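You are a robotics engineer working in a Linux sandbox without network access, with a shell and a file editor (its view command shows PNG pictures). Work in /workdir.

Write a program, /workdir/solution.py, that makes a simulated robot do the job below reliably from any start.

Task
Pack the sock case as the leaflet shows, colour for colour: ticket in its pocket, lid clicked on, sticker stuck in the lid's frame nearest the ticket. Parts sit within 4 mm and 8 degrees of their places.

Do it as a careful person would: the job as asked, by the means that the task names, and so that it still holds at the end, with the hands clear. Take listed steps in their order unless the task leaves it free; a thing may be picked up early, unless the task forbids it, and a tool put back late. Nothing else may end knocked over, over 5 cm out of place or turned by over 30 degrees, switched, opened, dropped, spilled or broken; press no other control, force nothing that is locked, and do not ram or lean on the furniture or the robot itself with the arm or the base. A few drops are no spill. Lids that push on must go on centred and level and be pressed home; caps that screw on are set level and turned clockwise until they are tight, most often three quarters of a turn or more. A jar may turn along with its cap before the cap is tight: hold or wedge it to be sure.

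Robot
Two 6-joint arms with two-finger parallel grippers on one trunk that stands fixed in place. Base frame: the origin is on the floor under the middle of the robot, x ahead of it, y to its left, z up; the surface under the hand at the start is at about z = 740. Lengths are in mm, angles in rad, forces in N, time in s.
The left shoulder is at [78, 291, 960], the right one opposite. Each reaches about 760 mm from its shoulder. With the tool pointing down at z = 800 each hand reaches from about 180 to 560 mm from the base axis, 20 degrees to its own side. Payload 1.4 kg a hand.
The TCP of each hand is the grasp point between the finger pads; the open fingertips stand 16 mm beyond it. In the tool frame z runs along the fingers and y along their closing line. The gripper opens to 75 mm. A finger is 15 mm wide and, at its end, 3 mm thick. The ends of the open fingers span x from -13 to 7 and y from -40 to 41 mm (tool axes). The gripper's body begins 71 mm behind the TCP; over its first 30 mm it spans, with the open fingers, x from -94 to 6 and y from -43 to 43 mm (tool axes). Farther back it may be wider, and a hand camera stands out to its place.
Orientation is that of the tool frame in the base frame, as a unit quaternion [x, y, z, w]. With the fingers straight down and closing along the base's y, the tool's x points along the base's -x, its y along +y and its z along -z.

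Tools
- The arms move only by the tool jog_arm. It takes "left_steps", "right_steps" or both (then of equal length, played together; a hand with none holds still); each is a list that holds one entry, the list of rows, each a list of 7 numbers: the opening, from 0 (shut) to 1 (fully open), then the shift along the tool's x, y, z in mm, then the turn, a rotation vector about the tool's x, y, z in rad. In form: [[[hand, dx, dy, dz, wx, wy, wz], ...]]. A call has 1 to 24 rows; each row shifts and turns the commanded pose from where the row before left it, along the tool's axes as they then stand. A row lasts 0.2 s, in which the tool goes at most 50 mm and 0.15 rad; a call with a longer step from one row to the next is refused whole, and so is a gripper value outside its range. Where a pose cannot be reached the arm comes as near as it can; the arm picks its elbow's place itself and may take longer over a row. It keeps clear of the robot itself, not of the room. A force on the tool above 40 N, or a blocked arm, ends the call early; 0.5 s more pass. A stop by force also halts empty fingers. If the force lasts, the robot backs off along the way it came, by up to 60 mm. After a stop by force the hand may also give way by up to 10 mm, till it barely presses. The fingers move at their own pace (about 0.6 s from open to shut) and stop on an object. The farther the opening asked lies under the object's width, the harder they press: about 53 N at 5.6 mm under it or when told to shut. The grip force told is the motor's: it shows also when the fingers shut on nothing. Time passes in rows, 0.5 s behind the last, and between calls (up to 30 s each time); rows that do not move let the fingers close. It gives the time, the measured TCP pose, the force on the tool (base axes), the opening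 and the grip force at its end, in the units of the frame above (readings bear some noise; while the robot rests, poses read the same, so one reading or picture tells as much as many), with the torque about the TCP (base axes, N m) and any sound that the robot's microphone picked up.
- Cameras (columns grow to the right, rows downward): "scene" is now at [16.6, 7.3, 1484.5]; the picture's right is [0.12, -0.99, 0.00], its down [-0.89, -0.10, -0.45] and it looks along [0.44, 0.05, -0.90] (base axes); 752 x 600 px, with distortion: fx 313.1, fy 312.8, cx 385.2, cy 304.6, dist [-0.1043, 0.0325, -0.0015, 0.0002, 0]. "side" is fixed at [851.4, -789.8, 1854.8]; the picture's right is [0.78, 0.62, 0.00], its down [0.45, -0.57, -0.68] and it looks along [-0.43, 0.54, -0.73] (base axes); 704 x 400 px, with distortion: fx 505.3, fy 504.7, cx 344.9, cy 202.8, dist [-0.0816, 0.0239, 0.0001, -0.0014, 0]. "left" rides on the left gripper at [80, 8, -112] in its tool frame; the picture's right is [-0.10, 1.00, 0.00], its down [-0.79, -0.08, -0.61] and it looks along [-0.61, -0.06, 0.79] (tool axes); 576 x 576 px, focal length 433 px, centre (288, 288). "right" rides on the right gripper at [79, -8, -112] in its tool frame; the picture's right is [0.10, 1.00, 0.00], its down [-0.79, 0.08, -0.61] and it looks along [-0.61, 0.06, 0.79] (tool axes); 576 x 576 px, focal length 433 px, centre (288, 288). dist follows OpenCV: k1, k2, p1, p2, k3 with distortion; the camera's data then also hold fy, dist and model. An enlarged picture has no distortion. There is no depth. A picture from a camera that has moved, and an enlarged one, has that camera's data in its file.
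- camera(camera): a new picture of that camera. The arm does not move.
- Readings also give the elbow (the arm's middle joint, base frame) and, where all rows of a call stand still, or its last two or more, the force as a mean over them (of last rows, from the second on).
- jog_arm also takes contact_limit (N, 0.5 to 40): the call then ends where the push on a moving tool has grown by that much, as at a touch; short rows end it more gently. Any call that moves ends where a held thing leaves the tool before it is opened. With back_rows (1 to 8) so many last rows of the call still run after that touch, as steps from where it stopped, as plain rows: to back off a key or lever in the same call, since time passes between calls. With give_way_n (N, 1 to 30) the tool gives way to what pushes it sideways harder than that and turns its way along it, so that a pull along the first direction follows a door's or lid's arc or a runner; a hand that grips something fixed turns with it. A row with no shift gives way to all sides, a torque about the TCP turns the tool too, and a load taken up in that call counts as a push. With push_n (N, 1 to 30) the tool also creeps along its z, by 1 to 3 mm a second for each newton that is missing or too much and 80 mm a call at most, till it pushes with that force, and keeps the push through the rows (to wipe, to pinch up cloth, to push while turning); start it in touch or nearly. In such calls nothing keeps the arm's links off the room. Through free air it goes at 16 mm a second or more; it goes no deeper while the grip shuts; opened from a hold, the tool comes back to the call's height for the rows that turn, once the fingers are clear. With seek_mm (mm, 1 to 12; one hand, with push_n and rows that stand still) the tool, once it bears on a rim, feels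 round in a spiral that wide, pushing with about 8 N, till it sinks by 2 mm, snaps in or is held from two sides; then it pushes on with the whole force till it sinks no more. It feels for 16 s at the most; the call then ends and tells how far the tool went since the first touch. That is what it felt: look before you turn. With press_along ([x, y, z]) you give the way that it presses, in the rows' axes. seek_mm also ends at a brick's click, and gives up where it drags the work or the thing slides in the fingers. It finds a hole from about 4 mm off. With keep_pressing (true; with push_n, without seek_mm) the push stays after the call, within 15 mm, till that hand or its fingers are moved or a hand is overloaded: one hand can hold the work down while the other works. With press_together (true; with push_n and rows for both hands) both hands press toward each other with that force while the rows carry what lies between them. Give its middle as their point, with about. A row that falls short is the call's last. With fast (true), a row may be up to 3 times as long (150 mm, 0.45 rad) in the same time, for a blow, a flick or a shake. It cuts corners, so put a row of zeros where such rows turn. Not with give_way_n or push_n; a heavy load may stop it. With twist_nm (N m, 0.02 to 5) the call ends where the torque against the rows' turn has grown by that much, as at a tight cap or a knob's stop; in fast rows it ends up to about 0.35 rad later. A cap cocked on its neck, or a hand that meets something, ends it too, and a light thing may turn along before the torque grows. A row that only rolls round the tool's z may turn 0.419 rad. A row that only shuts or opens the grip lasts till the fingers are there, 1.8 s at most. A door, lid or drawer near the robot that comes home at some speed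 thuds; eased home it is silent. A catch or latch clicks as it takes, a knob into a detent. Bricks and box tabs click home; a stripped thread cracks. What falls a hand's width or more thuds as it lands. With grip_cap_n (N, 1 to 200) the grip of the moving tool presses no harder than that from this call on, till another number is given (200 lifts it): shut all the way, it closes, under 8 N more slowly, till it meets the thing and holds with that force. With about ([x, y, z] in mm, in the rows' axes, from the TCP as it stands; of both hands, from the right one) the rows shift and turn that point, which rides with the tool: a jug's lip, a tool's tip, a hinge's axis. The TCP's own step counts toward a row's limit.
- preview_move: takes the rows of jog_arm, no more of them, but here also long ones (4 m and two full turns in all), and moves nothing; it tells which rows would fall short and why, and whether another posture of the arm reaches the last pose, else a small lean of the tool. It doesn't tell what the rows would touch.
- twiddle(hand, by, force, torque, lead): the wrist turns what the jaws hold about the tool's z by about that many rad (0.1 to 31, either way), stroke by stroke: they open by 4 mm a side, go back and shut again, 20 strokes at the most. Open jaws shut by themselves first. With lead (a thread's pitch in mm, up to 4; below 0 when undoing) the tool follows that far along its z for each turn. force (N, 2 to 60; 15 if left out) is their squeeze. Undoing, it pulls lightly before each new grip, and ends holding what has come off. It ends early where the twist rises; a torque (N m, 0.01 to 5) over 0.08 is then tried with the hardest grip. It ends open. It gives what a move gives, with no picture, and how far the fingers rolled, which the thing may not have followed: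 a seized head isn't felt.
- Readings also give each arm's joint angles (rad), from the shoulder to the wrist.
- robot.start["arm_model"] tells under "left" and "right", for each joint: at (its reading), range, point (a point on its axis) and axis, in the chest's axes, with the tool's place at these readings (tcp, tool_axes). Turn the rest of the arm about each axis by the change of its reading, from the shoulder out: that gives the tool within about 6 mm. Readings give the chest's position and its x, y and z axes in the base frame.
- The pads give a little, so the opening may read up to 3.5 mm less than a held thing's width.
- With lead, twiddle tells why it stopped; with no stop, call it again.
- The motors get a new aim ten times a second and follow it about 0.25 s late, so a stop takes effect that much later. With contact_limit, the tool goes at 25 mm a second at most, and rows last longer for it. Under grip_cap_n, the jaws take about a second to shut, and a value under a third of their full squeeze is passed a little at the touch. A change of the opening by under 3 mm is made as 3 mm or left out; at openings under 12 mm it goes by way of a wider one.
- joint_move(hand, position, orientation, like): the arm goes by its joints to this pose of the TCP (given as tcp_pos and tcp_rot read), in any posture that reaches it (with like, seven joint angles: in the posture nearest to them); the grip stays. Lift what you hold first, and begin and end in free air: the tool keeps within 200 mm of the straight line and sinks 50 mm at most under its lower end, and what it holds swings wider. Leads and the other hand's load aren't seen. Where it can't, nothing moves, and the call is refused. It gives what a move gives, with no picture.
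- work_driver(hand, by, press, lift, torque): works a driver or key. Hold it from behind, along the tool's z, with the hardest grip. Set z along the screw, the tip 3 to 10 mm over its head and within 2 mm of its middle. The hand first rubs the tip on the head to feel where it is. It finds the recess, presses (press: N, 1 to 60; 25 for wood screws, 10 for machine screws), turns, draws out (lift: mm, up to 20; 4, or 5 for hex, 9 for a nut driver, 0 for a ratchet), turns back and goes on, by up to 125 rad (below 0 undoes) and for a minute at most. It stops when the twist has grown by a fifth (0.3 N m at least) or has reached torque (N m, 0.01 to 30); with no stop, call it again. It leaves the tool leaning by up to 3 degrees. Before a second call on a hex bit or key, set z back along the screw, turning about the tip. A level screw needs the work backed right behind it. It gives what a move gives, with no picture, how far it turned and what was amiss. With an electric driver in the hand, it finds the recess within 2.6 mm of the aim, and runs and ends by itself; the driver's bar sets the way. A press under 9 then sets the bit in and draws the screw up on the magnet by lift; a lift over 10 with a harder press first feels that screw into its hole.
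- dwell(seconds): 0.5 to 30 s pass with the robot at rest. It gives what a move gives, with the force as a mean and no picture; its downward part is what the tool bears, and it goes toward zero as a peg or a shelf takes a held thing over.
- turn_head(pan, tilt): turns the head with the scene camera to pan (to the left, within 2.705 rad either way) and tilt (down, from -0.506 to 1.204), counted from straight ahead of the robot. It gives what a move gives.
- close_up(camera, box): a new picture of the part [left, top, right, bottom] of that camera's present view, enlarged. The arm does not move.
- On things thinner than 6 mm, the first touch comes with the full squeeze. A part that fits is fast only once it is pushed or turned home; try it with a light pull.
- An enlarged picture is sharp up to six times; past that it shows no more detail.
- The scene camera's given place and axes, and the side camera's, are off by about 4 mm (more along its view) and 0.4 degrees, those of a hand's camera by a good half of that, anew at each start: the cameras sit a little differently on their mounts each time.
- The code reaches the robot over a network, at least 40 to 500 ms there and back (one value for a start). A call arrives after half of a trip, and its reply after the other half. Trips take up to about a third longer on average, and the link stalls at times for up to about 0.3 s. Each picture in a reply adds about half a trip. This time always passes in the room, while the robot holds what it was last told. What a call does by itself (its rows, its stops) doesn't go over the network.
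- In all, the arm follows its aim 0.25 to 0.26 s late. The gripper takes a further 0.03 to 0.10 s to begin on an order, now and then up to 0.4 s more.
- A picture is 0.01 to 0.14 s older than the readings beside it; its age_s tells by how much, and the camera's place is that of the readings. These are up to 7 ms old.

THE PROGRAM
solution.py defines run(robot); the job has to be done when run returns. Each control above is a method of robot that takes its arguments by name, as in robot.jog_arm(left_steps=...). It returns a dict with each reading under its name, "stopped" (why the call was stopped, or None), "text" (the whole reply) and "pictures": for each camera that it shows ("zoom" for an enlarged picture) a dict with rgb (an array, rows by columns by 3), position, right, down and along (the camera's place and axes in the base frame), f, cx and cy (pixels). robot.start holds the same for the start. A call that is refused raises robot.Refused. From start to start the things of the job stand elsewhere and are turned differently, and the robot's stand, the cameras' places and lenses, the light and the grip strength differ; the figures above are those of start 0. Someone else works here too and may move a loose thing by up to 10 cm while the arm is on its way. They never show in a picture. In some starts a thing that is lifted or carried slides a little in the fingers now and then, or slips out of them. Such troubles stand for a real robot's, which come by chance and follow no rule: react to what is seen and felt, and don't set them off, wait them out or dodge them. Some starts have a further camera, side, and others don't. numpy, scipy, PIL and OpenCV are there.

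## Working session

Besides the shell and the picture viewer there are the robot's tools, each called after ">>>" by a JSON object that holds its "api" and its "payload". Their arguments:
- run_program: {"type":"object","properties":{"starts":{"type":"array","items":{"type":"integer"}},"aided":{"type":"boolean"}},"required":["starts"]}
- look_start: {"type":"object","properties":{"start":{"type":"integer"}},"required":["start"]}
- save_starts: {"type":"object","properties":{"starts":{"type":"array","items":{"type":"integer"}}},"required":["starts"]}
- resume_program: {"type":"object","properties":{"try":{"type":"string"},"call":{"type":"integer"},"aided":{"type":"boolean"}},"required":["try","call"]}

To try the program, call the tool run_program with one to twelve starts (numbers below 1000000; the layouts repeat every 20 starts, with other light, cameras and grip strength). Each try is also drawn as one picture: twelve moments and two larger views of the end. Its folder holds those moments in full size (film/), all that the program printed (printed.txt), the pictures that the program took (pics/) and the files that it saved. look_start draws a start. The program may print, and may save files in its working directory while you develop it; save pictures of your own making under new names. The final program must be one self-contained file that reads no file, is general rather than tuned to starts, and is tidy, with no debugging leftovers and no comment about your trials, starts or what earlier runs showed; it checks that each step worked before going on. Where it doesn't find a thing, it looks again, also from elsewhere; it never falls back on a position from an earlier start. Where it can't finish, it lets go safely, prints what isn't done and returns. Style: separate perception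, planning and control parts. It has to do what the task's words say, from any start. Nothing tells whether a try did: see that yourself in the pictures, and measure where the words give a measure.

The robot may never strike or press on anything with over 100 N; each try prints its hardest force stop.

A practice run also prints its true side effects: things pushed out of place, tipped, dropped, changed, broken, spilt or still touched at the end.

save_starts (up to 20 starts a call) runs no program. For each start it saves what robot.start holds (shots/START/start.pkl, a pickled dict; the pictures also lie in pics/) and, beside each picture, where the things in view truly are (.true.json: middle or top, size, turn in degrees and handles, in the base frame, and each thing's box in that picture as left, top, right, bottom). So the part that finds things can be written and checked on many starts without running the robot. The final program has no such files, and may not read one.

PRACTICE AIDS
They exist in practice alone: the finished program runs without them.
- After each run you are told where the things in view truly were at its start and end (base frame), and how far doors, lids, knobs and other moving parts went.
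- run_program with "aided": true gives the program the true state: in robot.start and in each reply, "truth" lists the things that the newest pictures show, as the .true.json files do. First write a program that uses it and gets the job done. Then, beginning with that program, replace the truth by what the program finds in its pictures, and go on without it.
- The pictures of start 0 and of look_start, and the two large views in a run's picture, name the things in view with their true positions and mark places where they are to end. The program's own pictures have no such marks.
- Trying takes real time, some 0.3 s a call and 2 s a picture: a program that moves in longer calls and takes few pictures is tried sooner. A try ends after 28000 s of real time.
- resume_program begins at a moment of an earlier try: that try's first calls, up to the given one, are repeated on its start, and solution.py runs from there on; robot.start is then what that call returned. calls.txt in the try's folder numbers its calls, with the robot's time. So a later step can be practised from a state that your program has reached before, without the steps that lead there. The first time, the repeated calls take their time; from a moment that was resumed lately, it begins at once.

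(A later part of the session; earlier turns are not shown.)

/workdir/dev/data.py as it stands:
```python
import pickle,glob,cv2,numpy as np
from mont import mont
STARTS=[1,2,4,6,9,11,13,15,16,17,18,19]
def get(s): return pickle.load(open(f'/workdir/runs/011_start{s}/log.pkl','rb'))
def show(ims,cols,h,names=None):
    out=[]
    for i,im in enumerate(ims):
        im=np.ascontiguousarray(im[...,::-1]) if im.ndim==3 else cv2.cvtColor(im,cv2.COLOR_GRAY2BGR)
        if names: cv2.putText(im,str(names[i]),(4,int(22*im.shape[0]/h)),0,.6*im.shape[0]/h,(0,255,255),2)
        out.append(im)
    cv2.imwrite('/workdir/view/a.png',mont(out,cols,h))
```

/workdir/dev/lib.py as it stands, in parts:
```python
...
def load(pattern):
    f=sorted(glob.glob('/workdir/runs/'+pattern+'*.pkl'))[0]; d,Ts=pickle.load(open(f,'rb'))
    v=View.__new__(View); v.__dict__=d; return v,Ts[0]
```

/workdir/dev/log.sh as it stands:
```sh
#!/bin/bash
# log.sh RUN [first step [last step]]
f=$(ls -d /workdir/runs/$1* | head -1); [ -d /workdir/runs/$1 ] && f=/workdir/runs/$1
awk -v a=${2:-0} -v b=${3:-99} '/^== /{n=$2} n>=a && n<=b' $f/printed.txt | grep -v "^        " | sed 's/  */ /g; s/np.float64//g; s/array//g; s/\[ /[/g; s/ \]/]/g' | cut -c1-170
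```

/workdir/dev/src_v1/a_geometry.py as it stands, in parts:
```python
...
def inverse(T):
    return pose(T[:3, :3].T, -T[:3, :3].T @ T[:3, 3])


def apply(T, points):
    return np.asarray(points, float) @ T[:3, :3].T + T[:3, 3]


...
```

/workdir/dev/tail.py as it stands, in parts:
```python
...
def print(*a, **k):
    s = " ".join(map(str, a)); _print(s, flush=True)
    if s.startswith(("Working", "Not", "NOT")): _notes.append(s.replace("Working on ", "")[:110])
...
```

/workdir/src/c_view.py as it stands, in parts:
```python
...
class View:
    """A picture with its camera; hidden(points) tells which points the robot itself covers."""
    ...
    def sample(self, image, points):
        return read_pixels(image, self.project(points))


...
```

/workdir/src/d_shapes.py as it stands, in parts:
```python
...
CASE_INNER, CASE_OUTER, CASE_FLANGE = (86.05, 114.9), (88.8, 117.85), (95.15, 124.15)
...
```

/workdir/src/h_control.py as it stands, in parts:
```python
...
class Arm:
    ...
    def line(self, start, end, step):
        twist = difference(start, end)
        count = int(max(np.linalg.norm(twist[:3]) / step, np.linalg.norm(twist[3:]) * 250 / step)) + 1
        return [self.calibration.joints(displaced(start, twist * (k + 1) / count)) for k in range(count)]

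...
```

```bash
cd /workdir; dev/log.sh 024_start11 1 4 | cut -c1-100 | grep -v "cal \[\|rolls \[\|find rack\|gap\|racked" | head -90
```

```text
== 1 the long divider in its place 155.7
 find case [414.8 92.7 749. 0. 0. 0.] 0.96
 plan long divider right 1.0 pitch 5
 sight rack 0.49 177 [-6.1 -0.8 0.7 0. 0.5 0.1]
 settle 0 [1. 1.7 0.3 0.5 -0.1 -0.3]
 settle 0 [0.3 1.6 0.1 0.4 0. 0.5]
 held 0.83 34 [0.1 1.3 0.6 0.4 -0. 0.] | 43 [-0.2 -1.2 -4.1 -0.9 0.2 0.2]
 sight case 0.85 136 [0.7 -0.7 -1.4 -0. 0.1 -0.1]
 settle 2 [0. 0.4 0.2 0.1 -0.3 0.1]
 settle 0 [0.9 0.3 -1.4 0.1 0.3 -0.1]
 settle 6 [-1.5 -1.4 -6.2 -0.6 0.7 -0.]
 height [1.9 -1.9 41.4 0.3 -1.8 0.1] [-1.4 0.9 28.2]
 settle 6 [-1.9 -1. -5.4 -0.4 0.9 0.2]
 height [3.6 0.3 41.3 1. -1.8 -0.] [-4. -0.5 26.7]
 settle 6 [-2.2 -1.5 -3.7 -0.6 0.8 0.1]
 height [4.6 2.3 41.2 1.5 -1.9 -0.5] [-5.9 -1.9 27.]
Working on the long divider in its place: the long divider doesn't go down
 find case [422.3 89.9 749. 0. 0. -1.9] 0.94
 held 1.0 47 [-0.1 -1.8 -1.7 -0.7 0.1 0.] | 47 [-0.3 -1.6 -3.1 -1.1 0.3 0.1]
 sight case 0.87 141 [0.5 -0.3 -1.5 0.1 0.1 -0.1]
 settle 7 [-0.3 -0.6 1.3 -0.3 -0.2 0.3]
 settle 3 [-0.3 0.2 -0.2 0.3 0.1 0.4]
 settle 1 [-0.3 -0.9 0.3 -0.4 0. 0.2]
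 height [2.5 -1.5 9. 0.8 -0.1 -0.4] [-1.4 -1.2 5.6]
 settle 5 [-0.5 -0.4 -0.7 0.5 0.5 0.]
 height [3.6 0.8 9.4 0.5 -0.9 -0.] [0.8 0. 5.8]
 settle 6 [-0. -0.8 -2.6 -0.5 1. 0.2]
 height [1. -0.4 5.5 0.1 0.1 -0.2] [1.1 -2.1 4.8]
Working on the long divider in its place: the long divider doesn't go down
 find case [430.1 92.3 749. 0. 0. -4.6] 0.97
 held 0.98 43 [0. 2.6 2.1 0.9 -0. 0.] | 44 [-0.2 3.2 2.8 2. 0.1 0.1]
 sight case 0.84 132 [0.7 -0.2 -1.2 0.1 0.1 -0.1]
 settle 10 [-2.1 -0.3 -0.5 -0.2 0.5 -0.3]
 settle 1 [0.1 -0.7 0.8 -0. -0.2 0.2]
 settle 2 [0. -0.8 -0.3 0.3 -0.5 -0.2]
 height [-1.1 -1.7 7.5 -0. -0.1 0.2] [-5.2 -3.4 2.7]
 settle 1 [0.5 1.1 -1.2 -0.2 0.5 0.]
 height [-1.2 -0.6 6.8 0.1 0.1 0.1] [0.3 -0.6 3.8]
 settle 1 [-0.1 1.5 -1.1 0.2 0.4 0.1]
 height [-0.2 -0.7 6.1 0.2 0.2 0.1] [0.4 -1.4 4.4]
Working on the long divider in its place: the long divider doesn't go down
 find case [432.4 92.1 749. 0. 0. -4.5] 0.97
 held 0.98 43 [-0. 0.2 0.2 0.2 -0. 0.] | 44 [-0.2 0.9 1.6 1.6 0. 0.1]
 sight case 0.85 134 [0.5 -0.4 -1.3 0.1 0.1 -0.]
 settle 4 [-0.3 0.3 1.1 -0.2 0. -0.1]
 settle 3 [0.6 1.4 0.8 0.1 0.5 -0.]
 settle 1 [0.1 0.2 -1.3 -0.2 0.3 -0.2]
 height [-1.2 0.3 4.5 0.6 0.7 -0.1] [0.5 0.4 5.8]
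 settle 5 [-0.1 -0.4 0.3 0.2 0. -0.2]
 height [0.1 0.1 4.6 0.6 0. 0.1] [0.3 0.7 4.7]
 settle 2 [0. 1.3 0.4 -0.3 0.6 -0.1]
 height [0.2 0.2 4.6 0.7 -0.4 0.1] [-2.9 -3. 3.7]
Working on the long divider in its place: the long divider doesn't go down
 find case [434.7 92.2 749. 0. 0. -4.9] 0.97
 held 0.95 42 [-0. 0. 0.4 0.2 -0. -0.] | 43 [0.1 0.3 2.5 1.6 -0.1 -0.1]
 sight case 0.86 132 [0.9 0. -1.2 0.1 0.1 -0.]
 settle 3 [-0.2 -0.4 -0.8 -0. 0.4 0.]
 settle 3 [2.7 0.1 2.4 -0.5 0.6 -0.1]
 settle 3 [0.5 1.3 -0.3 0.3 -0.2 -0.1]
 height [-1.3 -1.1 4.3 0.5 1. -0.1] [-2.7 -2.5 5.3]
 settle 4 [0.1 0.8 -1.3 0. 0.2 -0.1]
 height [-0.6 -0.2 4.1 0.3 0.4 0.1] [0.5 -0.8 6.2]
 find case [436.1 92.2 749. 0. 0. -5.] 0.96
 seated 0.82 [0.4 -0.1 2. 0.2 0. 0.1] 2.3
== 2 the long divider in its place 541.5
 find case [436.1 92.2 749. 0. 0. -5.] 0.95
 plan long divider right 1.0 pitch 5
 sight rack 0.53 155 [-6.2 -0.7 0.2 0.3 0.2 0.2]
 settle 0 [1.6 2.7 -0.6 0.5 -0.1 0.2]
 settle 0 [0.1 1.5 -0.1 0.2 0. 0.]
 held 0.71 30 [0.1 1.6 0.7 0.4 -0. 0.] | 33 [-0.3 5.7 2.6 0.7 0.2 0.1]
 sight case 0.89 163 [0.5 -0.3 -1.6 -0.1 0. -0.1]
 settle 3 [0.7 0.1 -0.5 -0.1 0.1 -0.2]
 settle 3 [1.3 0.8 1.9 0.3 -0.1 0.2]
 settle 2 [0.2 -0.3 -0.1 -0.2 -0.2 -0.]
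 height [-0.9 0.3 4.1 0.5 0.2 0.2] [-1.6 -1.8 3.1]
 settle 2 [-0.6 1. -0.9 -0.3 0.1 -0.1]
 height [-0. 0.3 4.2 0. 0.1 -0.1] [1.2 -1.8 5.4]
 find case [437.1 90.7 749. 0. 0. -4.9] 1.0
 seated 0.83 [0.6 -0.3 1.3 0.4 -0. 0.] 2.0
== 3 the short divider in its place 617.7
 find case [437.1 90.7 749. 0. 0. -4.9] 1.0
 plan short divider left 1.0 pitch 10
 sight rack 0.52 137 [3.3 -4.1 8.5 -1.1 0.2 -0.4]
 settle 2 [-1.4 0.1 1.3 -0.1 0.5 -0.4]
 settle 8 [-0.1 1.3 -0.8 -0.3 0.1 -0.2]
 held 0.43 20 [-0. 1.2 -0.9 0.4 0. -0.] | 32 [-0.3 0.9 -1.2 0. 0.1 -0.2]
 sight case 0.79 134 [-0.7 0.9 -0.6 0.4 -0.2 0.2]
 settle 2 [-0.1 0.5 1.5 0. 0.2 0.1]
 settle 0 [0.2 0.5 -1.3 0.1 -0.3 -0.1]
```

```bash
cd /workdir/dev; cat > t8.py <<'E'
from lib import *
ims=[]
fs=sorted(glob.glob('/workdir/runs/024_start0/d*cal.pkl'))
def wall(v,T,axis,sign,inset,a0,a1,res=.1):
    a=np.arange(a0,a1,res); z=np.arange(56,0,-res)
    A,Zz=np.meshgrid(a,z); P=np.zeros(A.shape+(3,)); P[...,axis]=sign*(CASE_INNER[axis]-inset); P[...,1-axis]=A; P[...,2]=Zz
    im=v.sample(v.rgb,apply(T,P)).astype(float); im=np.clip((im-np.percentile(im,2))/(np.percentile(im,99)-np.percentile(im,2))*255,0,255).astype(np.uint8)
    for zz in range(5,56,5): r=int((56-zz)/res); cv2.line(im,(0,r),(8,r),(255,0,0)); cv2.putText(im,str(zz),(9,r+4),0,.4,(255,0,0))
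    for aa in np.arange(np.ceil(a0/2)*2,a1,2): c=int((aa-a0)/res); cv2.line(im,(c,0),(c,8),(255,0,0))
    return im
for f in fs:
    d,Ts=pickle.load(open(f,'rb')); v=View.__new__(View); v.__dict__=d; T=Ts[0]; e=apply(inverse(T),v.eye); print(f[-12:],e)
for i,axis,sign,c in ((1,0,1,0),(5,0,1,0),(2,1,-1,29),(6,1,1,29),(6,1,1,-29),(3,0,1,58)):
    d,Ts=pickle.load(open(fs[i],'rb')); v=View.__new__(View); v.__dict__=d
    ims.append(wall(v,Ts[0],axis,sign,0,c-13,c+13))
cv2.imwrite('/workdir/view/a.png',np.hstack(ims)[...,::-1])
E
python3 t8.py
```

```text
d005_cal.pkl [-167.43  134.48  281.02]
d006_cal.pkl [-179.6    -0.36  244.59]
d007_cal.pkl [  0.93 194.45 261.13]
d008_cal.pkl [-143.22  109.06  244.74]
d009_cal.pkl [-158.39 -130.93  283.9 ]
d010_cal.pkl [-176.67   -0.03  249.28]
d011_cal.pkl [  -0.3  -187.12  260.91]
d012_cal.pkl [-143.97 -106.67  242.91]
```

View /workdir/view/a.png

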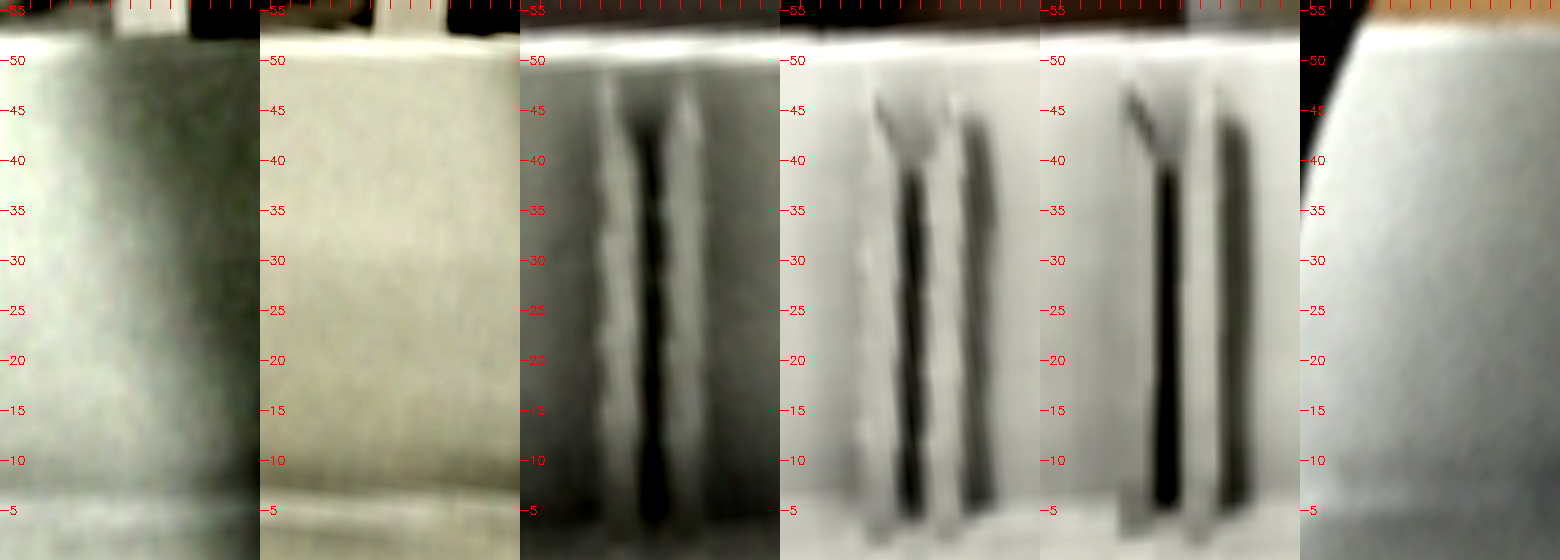

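```bash
cd /workdir; wc -l src/*.py dev/*.py; cat src/a_*.py src/b_*.py src/c_*.py
```

```text
    93 src/a_geometry.py
    61 src/b_kinematics.py
   250 src/c_view.py
   171 src/d_shapes.py
   114 src/e_rolls.py
    57 src/f_calibration.py
   198 src/g_planning.py
   270 src/h_control.py
   183 src/j_bench.py
   598 src/k_job.py
    86 dev/base.py
    34 dev/cal1.py
    60 dev/cal2.py
    23 dev/cal3.py
    16 dev/cal4.py
    29 dev/ctl.py
    11 dev/data.py
    16 dev/e1.py
    34 dev/e13.py
    31 dev/e14.py
    78 dev/e15.py
    56 dev/e16.py
    77 dev/e17.py
    51 dev/e18.py
    25 dev/e2.py
    13 dev/e3.py
    23 dev/e4.py
    20 dev/e5.py
    12 dev/e6.py
    12 dev/e7.py
    25 dev/e8.py
    10 dev/f1.py
    13 dev/f2.py
    20 dev/feas.py
    14 dev/feas2.py
    18 dev/feas3.py
    43 dev/fit0.py
     8 dev/fr1.py
    22 dev/ideal.py
   191 dev/k_job_old.py
    35 dev/lib.py
    12 dev/mont.py
     5 dev/p1.py
     8 dev/plot.py
     8 dev/prep.py
    11 dev/r10.py
     7 dev/r4.py
    29 dev/r5.py
    23 dev/r6.py
    21 dev/r7.py
    12 dev/r8.py
    22 dev/r9.py
    14 dev/reach.py
    19 dev/reach2.py
    26 dev/resume.py
    43 dev/roll1.py
    15 dev/roll2.py
    18 dev/roll3.py
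     6 dev/sub.py
     3 dev/t1.py
     6 dev/t2.py
    39 dev/t3.py
    24 dev/t4.py
    22 dev/t5.py
     3 dev/t6.py
    14 dev/t7.py
    16 dev/t8.py
     8 dev/tail.py
    34 dev/tri1.py
     7 dev/v1.py
    30 dev/x1.py
  3606 total
"""Packs the sock case as its leaflet shows: dividers, rolls, ticket, lid and sticker.

Lengths are in mm and poses are 4 x 4 matrices in the base frame. The file has four parts:
geometry, perception, planning and control; the steps of the job come last.
"""
import itertools

import cv2
import numpy as np
from scipy import ndimage
from scipy.optimize import least_squares
from scipy.signal import fftconvolve
from scipy.spatial.transform import Rotation

# =============================================================================================
# Geometry
# =============================================================================================

X, Y, Z = np.eye(3)
DEG = np.pi / 180


def rot(vector):
    return Rotation.from_rotvec(np.asarray(vector, float)).as_matrix()


def rotvec(R):
    return Rotation.from_matrix(R).as_rotvec()


def skew(v):
    return np.array([[0, -v[2], v[1]], [v[2], 0, -v[0]], [-v[1], v[0], 0]])


def pose(R=None, p=None):
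    T = np.eye(4)
    if R is not None:
        T[:3, :3] = R
    if p is not None:
        T[:3, 3] = p
    return T


def shift(x=0.0, y=0.0, z=0.0):
    return pose(p=(x, y, z))


def turn(vector):
    return pose(rot(vector))


def level(x, y, z, yaw=0.0):
    return pose(rot(Z * yaw), (x, y, z))


def inverse(T):
    return pose(T[:3, :3].T, -T[:3, :3].T @ T[:3, 3])


def apply(T, points):
    return np.asarray(points, float) @ T[:3, :3].T + T[:3, 3]


def heading(T):
    return np.arctan2(T[1, 0], T[0, 0])


def difference(A, B):
    """The twist (shift, turn about A's origin, in base axes) that takes pose A to pose B."""
    return np.r_[B[:3, 3] - A[:3, 3], rotvec(B[:3, :3] @ A[:3, :3].T)]


def displaced(T, twist):
    return pose(rot(twist[3:]) @ T[:3, :3], T[:3, 3] + twist[:3])


def carry(offset):
    """Matrix that restates a twist about a point as a twist about that point plus offset."""
    M = np.eye(6)
    M[:3, 3:] = -skew(offset)
    return M


def orthonormal(R):
    u, _, v = np.linalg.svd(R)
    return u @ v


def tool(yaw=0.0, pitch=0.0, roll=0.0):
    """Fingers down, pointing away from the camera's side by pitch; yaw 0 has the camera at -x."""
    return turn(Z * yaw) @ pose(np.diag([-1.0, 1.0, -1.0])) @ turn(-Y * pitch) @ turn(X * roll)


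class Kinematics:
    """Closed-form model of an arm, in the right arm's sense of joint angles; it takes arrays too."""

    SHOULDER, UPPER, WRIST = 20.0, 264.2, 74.1
    FOREARM = np.array([-60.2, 0.0, 244.9])
    HAND = np.array([44.1, 0.0, 166.4])
    BEND = np.arctan2(-FOREARM[0], FOREARM[2])

    def __init__(self, model):
        self.base = np.array([60.0, np.sign(model["point"][0][1]) * 300.0, 960.0])
        self.limits = np.array(model["range"])[[0, 1, 3, 4, 5, 6]] - np.c_[[0, 0, 0, 0, 1, 0]] * np.pi / 2
        if self.base[1] > 0:
            self.limits[[0, 4, 5]] = -self.limits[[0, 4, 5], ::-1]
        self.limits[2, 0] = self.BEND + 0.15

    def links(self, q):
        offsets = (self.base, X * self.SHOULDER, Z * self.UPPER, self.FOREARM, Z * self.WRIST, 0 * Z)
        planes = ((0, 1), (2, 0), (2, 0), (2, 0), (1, 2), (0, 1))
        T, frames = np.eye(4), []
        for offset, (i, j), angle in zip(offsets, planes, np.moveaxis(q, -1, 0)):
            step = np.tile(pose(p=offset), angle.shape + (1, 1))
            step[..., i, i] = step[..., j, j] = np.cos(angle)
            step[..., j, i], step[..., i, j] = np.sin(angle), -np.sin(angle)
            T = T @ step
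            frames.append(T)
        return frames

    def forward(self, q):
        return self.links(q)[-1] @ pose(p=self.HAND)

    def jacobian(self, q, point=(0, 0, 0)):
        """Twist of the tool, about a point of the tool, for each joint."""
        frames = self.links(q)
        at = frames[-1] @ np.r_[self.HAND + point, 1]
        axes = np.stack([T[..., :3, k] for T, k in zip(frames, (2, 1, 1, 1, 0, 2))], -1)
        levers = np.stack([at[..., :3] - T[..., :3, 3] for T in frames], -1)
        return np.concatenate([np.cross(axes, levers, axis=-2), axes], -2)

    def solve(self, T):
        """Joint angles for a pose; out of reach the elbow lies straight."""
        R = T[..., :3, :3]
        wrist = T[..., :3, 3] - R @ self.HAND - self.base
        swing = np.arctan2(wrist[..., 1], wrist[..., 0])
        c, s = np.cos(swing)[..., None], np.sin(swing)[..., None]
        outward, sideways = c * R[..., 0, :] + s * R[..., 1, :], c * R[..., 1, :] - s * R[..., 0, :]
        lean = np.arctan2(outward[..., 2], R[..., 2, 2]) % (2 * np.pi)
        r = np.hypot(wrist[..., 0], wrist[..., 1]) - self.SHOULDER - self.WRIST * np.sin(lean)
        h = wrist[..., 2] - self.WRIST * np.cos(lean)
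        a, b = self.UPPER, np.linalg.norm(self.FOREARM)
        fold = np.arccos(np.clip((r * r + h * h - a * a - b * b) / (2 * a * b), -1, 1))
        shoulder = np.arctan2(r, h) - np.arctan2(b * np.sin(fold), a + b * np.cos(fold))
        elbow = fold + self.BEND
        return np.stack([swing, shoulder, elbow, lean - shoulder - elbow,
                         np.arcsin(np.clip(-sideways[..., 2], -1, 1)),
                         np.arctan2(sideways[..., 0], sideways[..., 1])], -1)

    def room(self, q):
        """The least distance of any joint from its limits."""
        return np.minimum(q - self.limits[:, 0], self.limits[:, 1] - q).min(-1)


# =============================================================================================
# Perception: pictures and edge fitting
# =============================================================================================


class View:
    """A picture with its camera; hidden(points) tells which points the robot itself covers."""

    def __init__(self, picture, T=None):
        self.rgb = np.asarray(picture["rgb"])
        axes = np.array([picture["right"], picture["down"], picture["along"]], float).T
        self.reported = pose(orthonormal(axes), picture["position"])
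        self.T = self.reported if T is None else T
        self.f = np.array([picture["f"], picture.get("fy", picture["f"])], float)
        self.centre = np.array([picture["cx"], picture["cy"]], float)
        self.k = np.array(picture.get("dist", np.zeros(5)), float)
        self.size = np.array(self.rgb.shape[1::-1])
        self.mask = np.zeros(self.rgb.shape[:2], np.uint8)
        self._maps = {}

    @property
    def eye(self):
        return self.T[:3, 3]

    def project(self, points):
        local = (np.asarray(points) - self.eye) @ self.T[:3, :3]
        n = local[..., :2] / np.maximum(local[..., 2:], 1.0)
        if self.k.any():
            r2 = np.minimum((n * n).sum(-1, keepdims=True), 3.0)
            n = n * (1 + self.k[0] * r2 + self.k[1] * r2 * r2)
        return n * self.f + self.centre

    def shows(self, uv, margin=3):
        inside = ((uv > margin) & (uv < self.size - margin)).all(-1)
        pixel = np.clip(uv, 0, self.size - 1).astype(int)
        return inside & (self.mask[pixel[..., 1], pixel[..., 0]] == 0)

    def cover(self, points, grow=5):
        """Masks the convex body that these points span."""
        hull = cv2.convexHull(np.clip(self.project(points), -2e4, 2e4).astype(np.int32))
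        cv2.fillConvexPoly(self.mask, hull, 1)
        cv2.polylines(self.mask, [hull], True, 1, max(1, 2 * grow))

    def feature(self, kind):
        if kind not in self._maps:
            self._maps[kind] = kind(cv2.GaussianBlur(self.rgb.astype(np.float32), (0, 0), 0.6))
        return self._maps[kind]

    def sample(self, image, points):
        return read_pixels(image, self.project(points))


def read_pixels(image, uv):
    grid = (uv - 0.5).astype(np.float32).reshape(-1, uv.shape[-2], 2)
    values = cv2.remap(image, grid, None, cv2.INTER_LINEAR, borderMode=cv2.BORDER_REPLICATE)
    return values.reshape(uv.shape[:-1] + image.shape[2:])


def whiteness(rgb):
    return np.log(rgb.min(-1) + 8)


def brightness(rgb):
    return np.log(rgb.mean(-1) + 8)


def warmth(rgb):
    return np.log((rgb[..., 0] + 15) / (rgb[..., 2] + 15))


def tan(rgb):
    return np.log(rgb[..., 0] + 8) + 0.5 * warmth(rgb)


def blueness(rgb):
    return -warmth(rgb)


def edge(a, b, falling, step=4.0, trim=0.0):
    """Samples (point, direction, way in which the feature falls) along a straight edge."""
    a, b = np.asarray(a, float), np.asarray(b, float)
    length = np.linalg.norm(b - a)
    count = max(2, int((length - 2 * trim) / step) + 1)
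    along = np.linspace(trim, length - trim, count)[:, None]
    direction = (b - a) / length
    return np.hstack([a + along * direction, np.tile(np.r_[direction, falling], (count, 1))])


def project_edges(view, edges, T):
    """Base points, pixels and pixel normals (toward the falling side) of edge samples."""
    points = apply(T, edges[:, :3])
    uv = view.project(points)
    tangent = view.project(points + edges[:, 3:6] @ T[:3, :3].T) - uv
    falling = view.project(points + edges[:, 6:9] @ T[:3, :3].T) - uv
    normal = np.c_[-tangent[:, 1], tangent[:, 0]]
    normal /= np.linalg.norm(normal, axis=1, keepdims=True) + 1e-9
    return points, uv, normal * np.where((normal * falling).sum(1) < 0, -1, 1)[:, None]


def edge_offsets(image, uv, normal, reach, contrast):
    """How far along each normal the nearest clear fall of the image lies (NaN for none)."""
    steps = np.arange(-reach - 2, reach + 2.5)
    across = uv[:, None] + steps[None, :, None] * normal[:, None]
    tangent = normal[:, None, ::-1] * [-1, 1]
    profile = sum(read_pixels(image, across + k * tangent) for k in (-2, 0, 2)) / 3
    fall = profile[:, :-2] - profile[:, 2:]
    middle, steps = fall[:, 1:-1], steps[2:-2]
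    peak = (middle >= fall[:, :-2]) & (middle > fall[:, 2:]) & (middle > contrast)
    score = np.where(peak, np.sqrt(np.abs(middle)) * (1 - 0.6 * (steps / reach) ** 2), 0)
    best, row = score.argmax(1), np.arange(len(uv))
    a, b, c = fall[row, best], fall[row, best + 1], fall[row, best + 2]
    offset = steps[best] + 0.5 * (a - c) / np.minimum(a - 2 * b + c, -1e-6)
    return np.where(score.max(1) > 0, offset, np.nan)


class Shape:
    """A thing's visible edges as a function of the eye's place in the thing's frame."""

    def __init__(self, edges, feature, contrast=0.05):
        self.edges, self.feature, self.contrast = edges, feature, contrast

    def seen_from(self, view, T):
        return self.edges(apply(inverse(T), view.eye))


class Fit:
    """A fitted pose and its twist covariance, with how many of the edges in view agree."""

    def __init__(self, T, cov, count, total, surprise):
        self.T, self.cov, self.count = T, cov, count
        self.share = count / max(total, 1)
        self.score = count - (total - count) / 2 - surprise


def refine(views, shape, T0, root, x=None, reaches=(8, 5, 3, 2, 2), noise=1.0):
    """Fits the pose displaced(T0, root @ x), x standard normal, to the edges in the views."""
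    x = np.zeros(root.shape[1]) if x is None else x.copy()
    for reach in reaches:
        T = displaced(T0, root @ x)
        rows, offsets = [], []
        for view in views:
            points, uv, normal = project_edges(view, shape.seen_from(view, T), T)
            shown = view.shows(uv)
            if not shown.any():
                continue
            points, uv, normal = points[shown], uv[shown], normal[shown]
            slope = np.stack([((view.project(points + 0.1 * axis) - uv) * normal).sum(1) * 10
                              for axis in np.eye(3)], 1)
            rows.append(np.hstack([slope, np.cross(points - T[:3, 3], slope)]) @ root)
            offsets.append(edge_offsets(view.feature(shape.feature), uv, normal, reach,
                                        shape.contrast))
        if not rows:
            return Fit(T, root @ root.T, 0, 0, np.inf)
        offsets = np.concatenate(offsets)
        found = np.isfinite(offsets)
        J, r = np.vstack(rows)[found], offsets[found]
        step = np.zeros_like(x)
        for scale in np.geomspace(reach, max(0.5, reach / 6), 6):
            weight = 1 / (1 + ((r - J @ step) / scale) ** 2) ** 2 / noise ** 2
            information = J.T @ (J * weight[:, None]) + np.eye(len(x))
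            step = np.linalg.solve(information, J.T @ (weight * r) - x)
        x += step
    count = int((np.abs(r - J @ step) < 1).sum())
    cov = root @ np.linalg.solve(information, root.T)
    return Fit(displaced(T0, root @ x), cov, count, len(offsets), x @ x)


def edge_distances(view, shape, bins=12):
    """For each direction of fall, every pixel's distance from an edge that falls that way."""
    key = (shape.feature, shape.contrast)
    if key not in view._maps:
        image = view.feature(shape.feature)
        dx, dy = (cv2.Sobel(image, cv2.CV_32F, *order) / 4 for order in ((1, 0), (0, 1)))
        gain = 200 / shape.contrast
        ridge = cv2.Canny(*(np.clip(d * gain, -3e4, 3e4).astype(np.int16) for d in (dx, dy)),
                          300, 500, L2gradient=True) > 0
        way = np.arctan2(-dy, -dx)
        view._maps[key] = np.stack([cv2.distanceTransform(
            (~(ridge & (np.cos(way - 2 * np.pi * k / bins) > np.cos(1.5 * np.pi / bins)))
             ).astype(np.uint8), cv2.DIST_L2, 3) for k in range(bins)])
    return view._maps[key]


def search(view, shape, T0, root, draws=6000, keep=4, first=14.0):
    """Annealed random search for the x (as in refine) whose edges lie nearest the picture's."""
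    rng = np.random.default_rng(0)
    distances = edge_distances(view, shape)
    edges = shape.seen_from(view, T0)
    edges = edges[np.linspace(0, len(edges) - 1, min(len(edges), 110)).astype(int)]
    points, uv, normal = project_edges(view, edges, T0)
    ways = edges[:, 3:6] @ T0[:3, :3].T
    tangent = view.project(points + ways) - uv
    ways *= np.sign(tangent[:, 0] * normal[:, 1] - tangent[:, 1] * normal[:, 0])[:, None]

    def cost(xs, limit):
        twists = xs @ root.T
        turns = Rotation.from_rotvec(twists[:, 3:]).as_matrix().transpose(0, 2, 1)
        moved = (points - T0[:3, 3]) @ turns + (T0[:3, 3] + twists[:, None, :3])
        at = view.project(moved)
        way = view.project(moved + ways @ turns) - at
        angle = np.arctan2(way[..., 0], -way[..., 1]) / (2 * np.pi) * len(distances)
        pixel = np.clip(at, 0, view.size - 1).astype(int)
        gap = distances[np.round(angle).astype(int) % len(distances), pixel[..., 1], pixel[..., 0]]
        miss = np.where(view.shows(at), np.minimum(gap / limit, 1), 0.6)
        return miss.mean(1) + 0.002 * (xs * xs).sum(1)

    xs = rng.normal(size=(draws, root.shape[1]))
    slope = np.stack([(view.project(apply(displaced(T0, 0.01 * column), edges[:, :3])) - uv)
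                      .ravel() * 100 for column in root.T], 1) / np.sqrt(len(edges))
    stiffness = slope.T @ slope
    for limit in np.geomspace(first, 3, 6):
        order = np.argsort(cost(xs, limit))
        seeds = distinct(xs[order[:600]], stiffness, limit / 2, 40)
        cov = np.linalg.inv(stiffness / (limit / 3) ** 2 + 4 * np.eye(len(stiffness)))
        noise = rng.normal(size=(len(seeds), 50, len(cov))) @ np.linalg.cholesky(cov).T
        noise[:, 0] = 0
        xs = (seeds[:, None] + noise).reshape(-1, len(cov))
    return distinct(xs[np.argsort(cost(xs, 3))[:600]], stiffness, 4, keep)


def distinct(xs, metric, apart, count):
    """The first few of xs that lie more than apart from each other."""
    chosen = []
    while len(xs) and len(chosen) < count:
        chosen.append(xs[0])
        gap = xs - xs[0]
        xs = xs[((gap @ metric) * gap).sum(1) > apart ** 2]
    return np.array(chosen)


def locate(view, shape, T0, root, **options):
    """Searches for a shape round a pose and returns the best refined fit."""
    fits = [refine([view], shape, T0, root, x, reaches=(6, 4, 3, 2, 2))
            for x in search(view, shape, T0, root, **options)]
    return max(fits, key=lambda fit: fit.score)


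def spread(x=0.0, y=0.0, z=0.0, roll=0.0, pitch=0.0, yaw=0.0, axes=None):
    """Square root of a twist covariance, from deviations in mm and degrees along some axes."""
    sigma = np.array([x, y, z, roll * DEG, pitch * DEG, yaw * DEG])
    root = np.diag(sigma)[:, sigma > 0]
    return root if axes is None else np.kron(np.eye(2), axes[:3, :3]) @ root


def combined(*roots):
    """Square root of the sum of some covariances."""
    u, sigma, _ = np.linalg.svd(np.hstack(roots), full_matrices=False)
    return u * sigma
```

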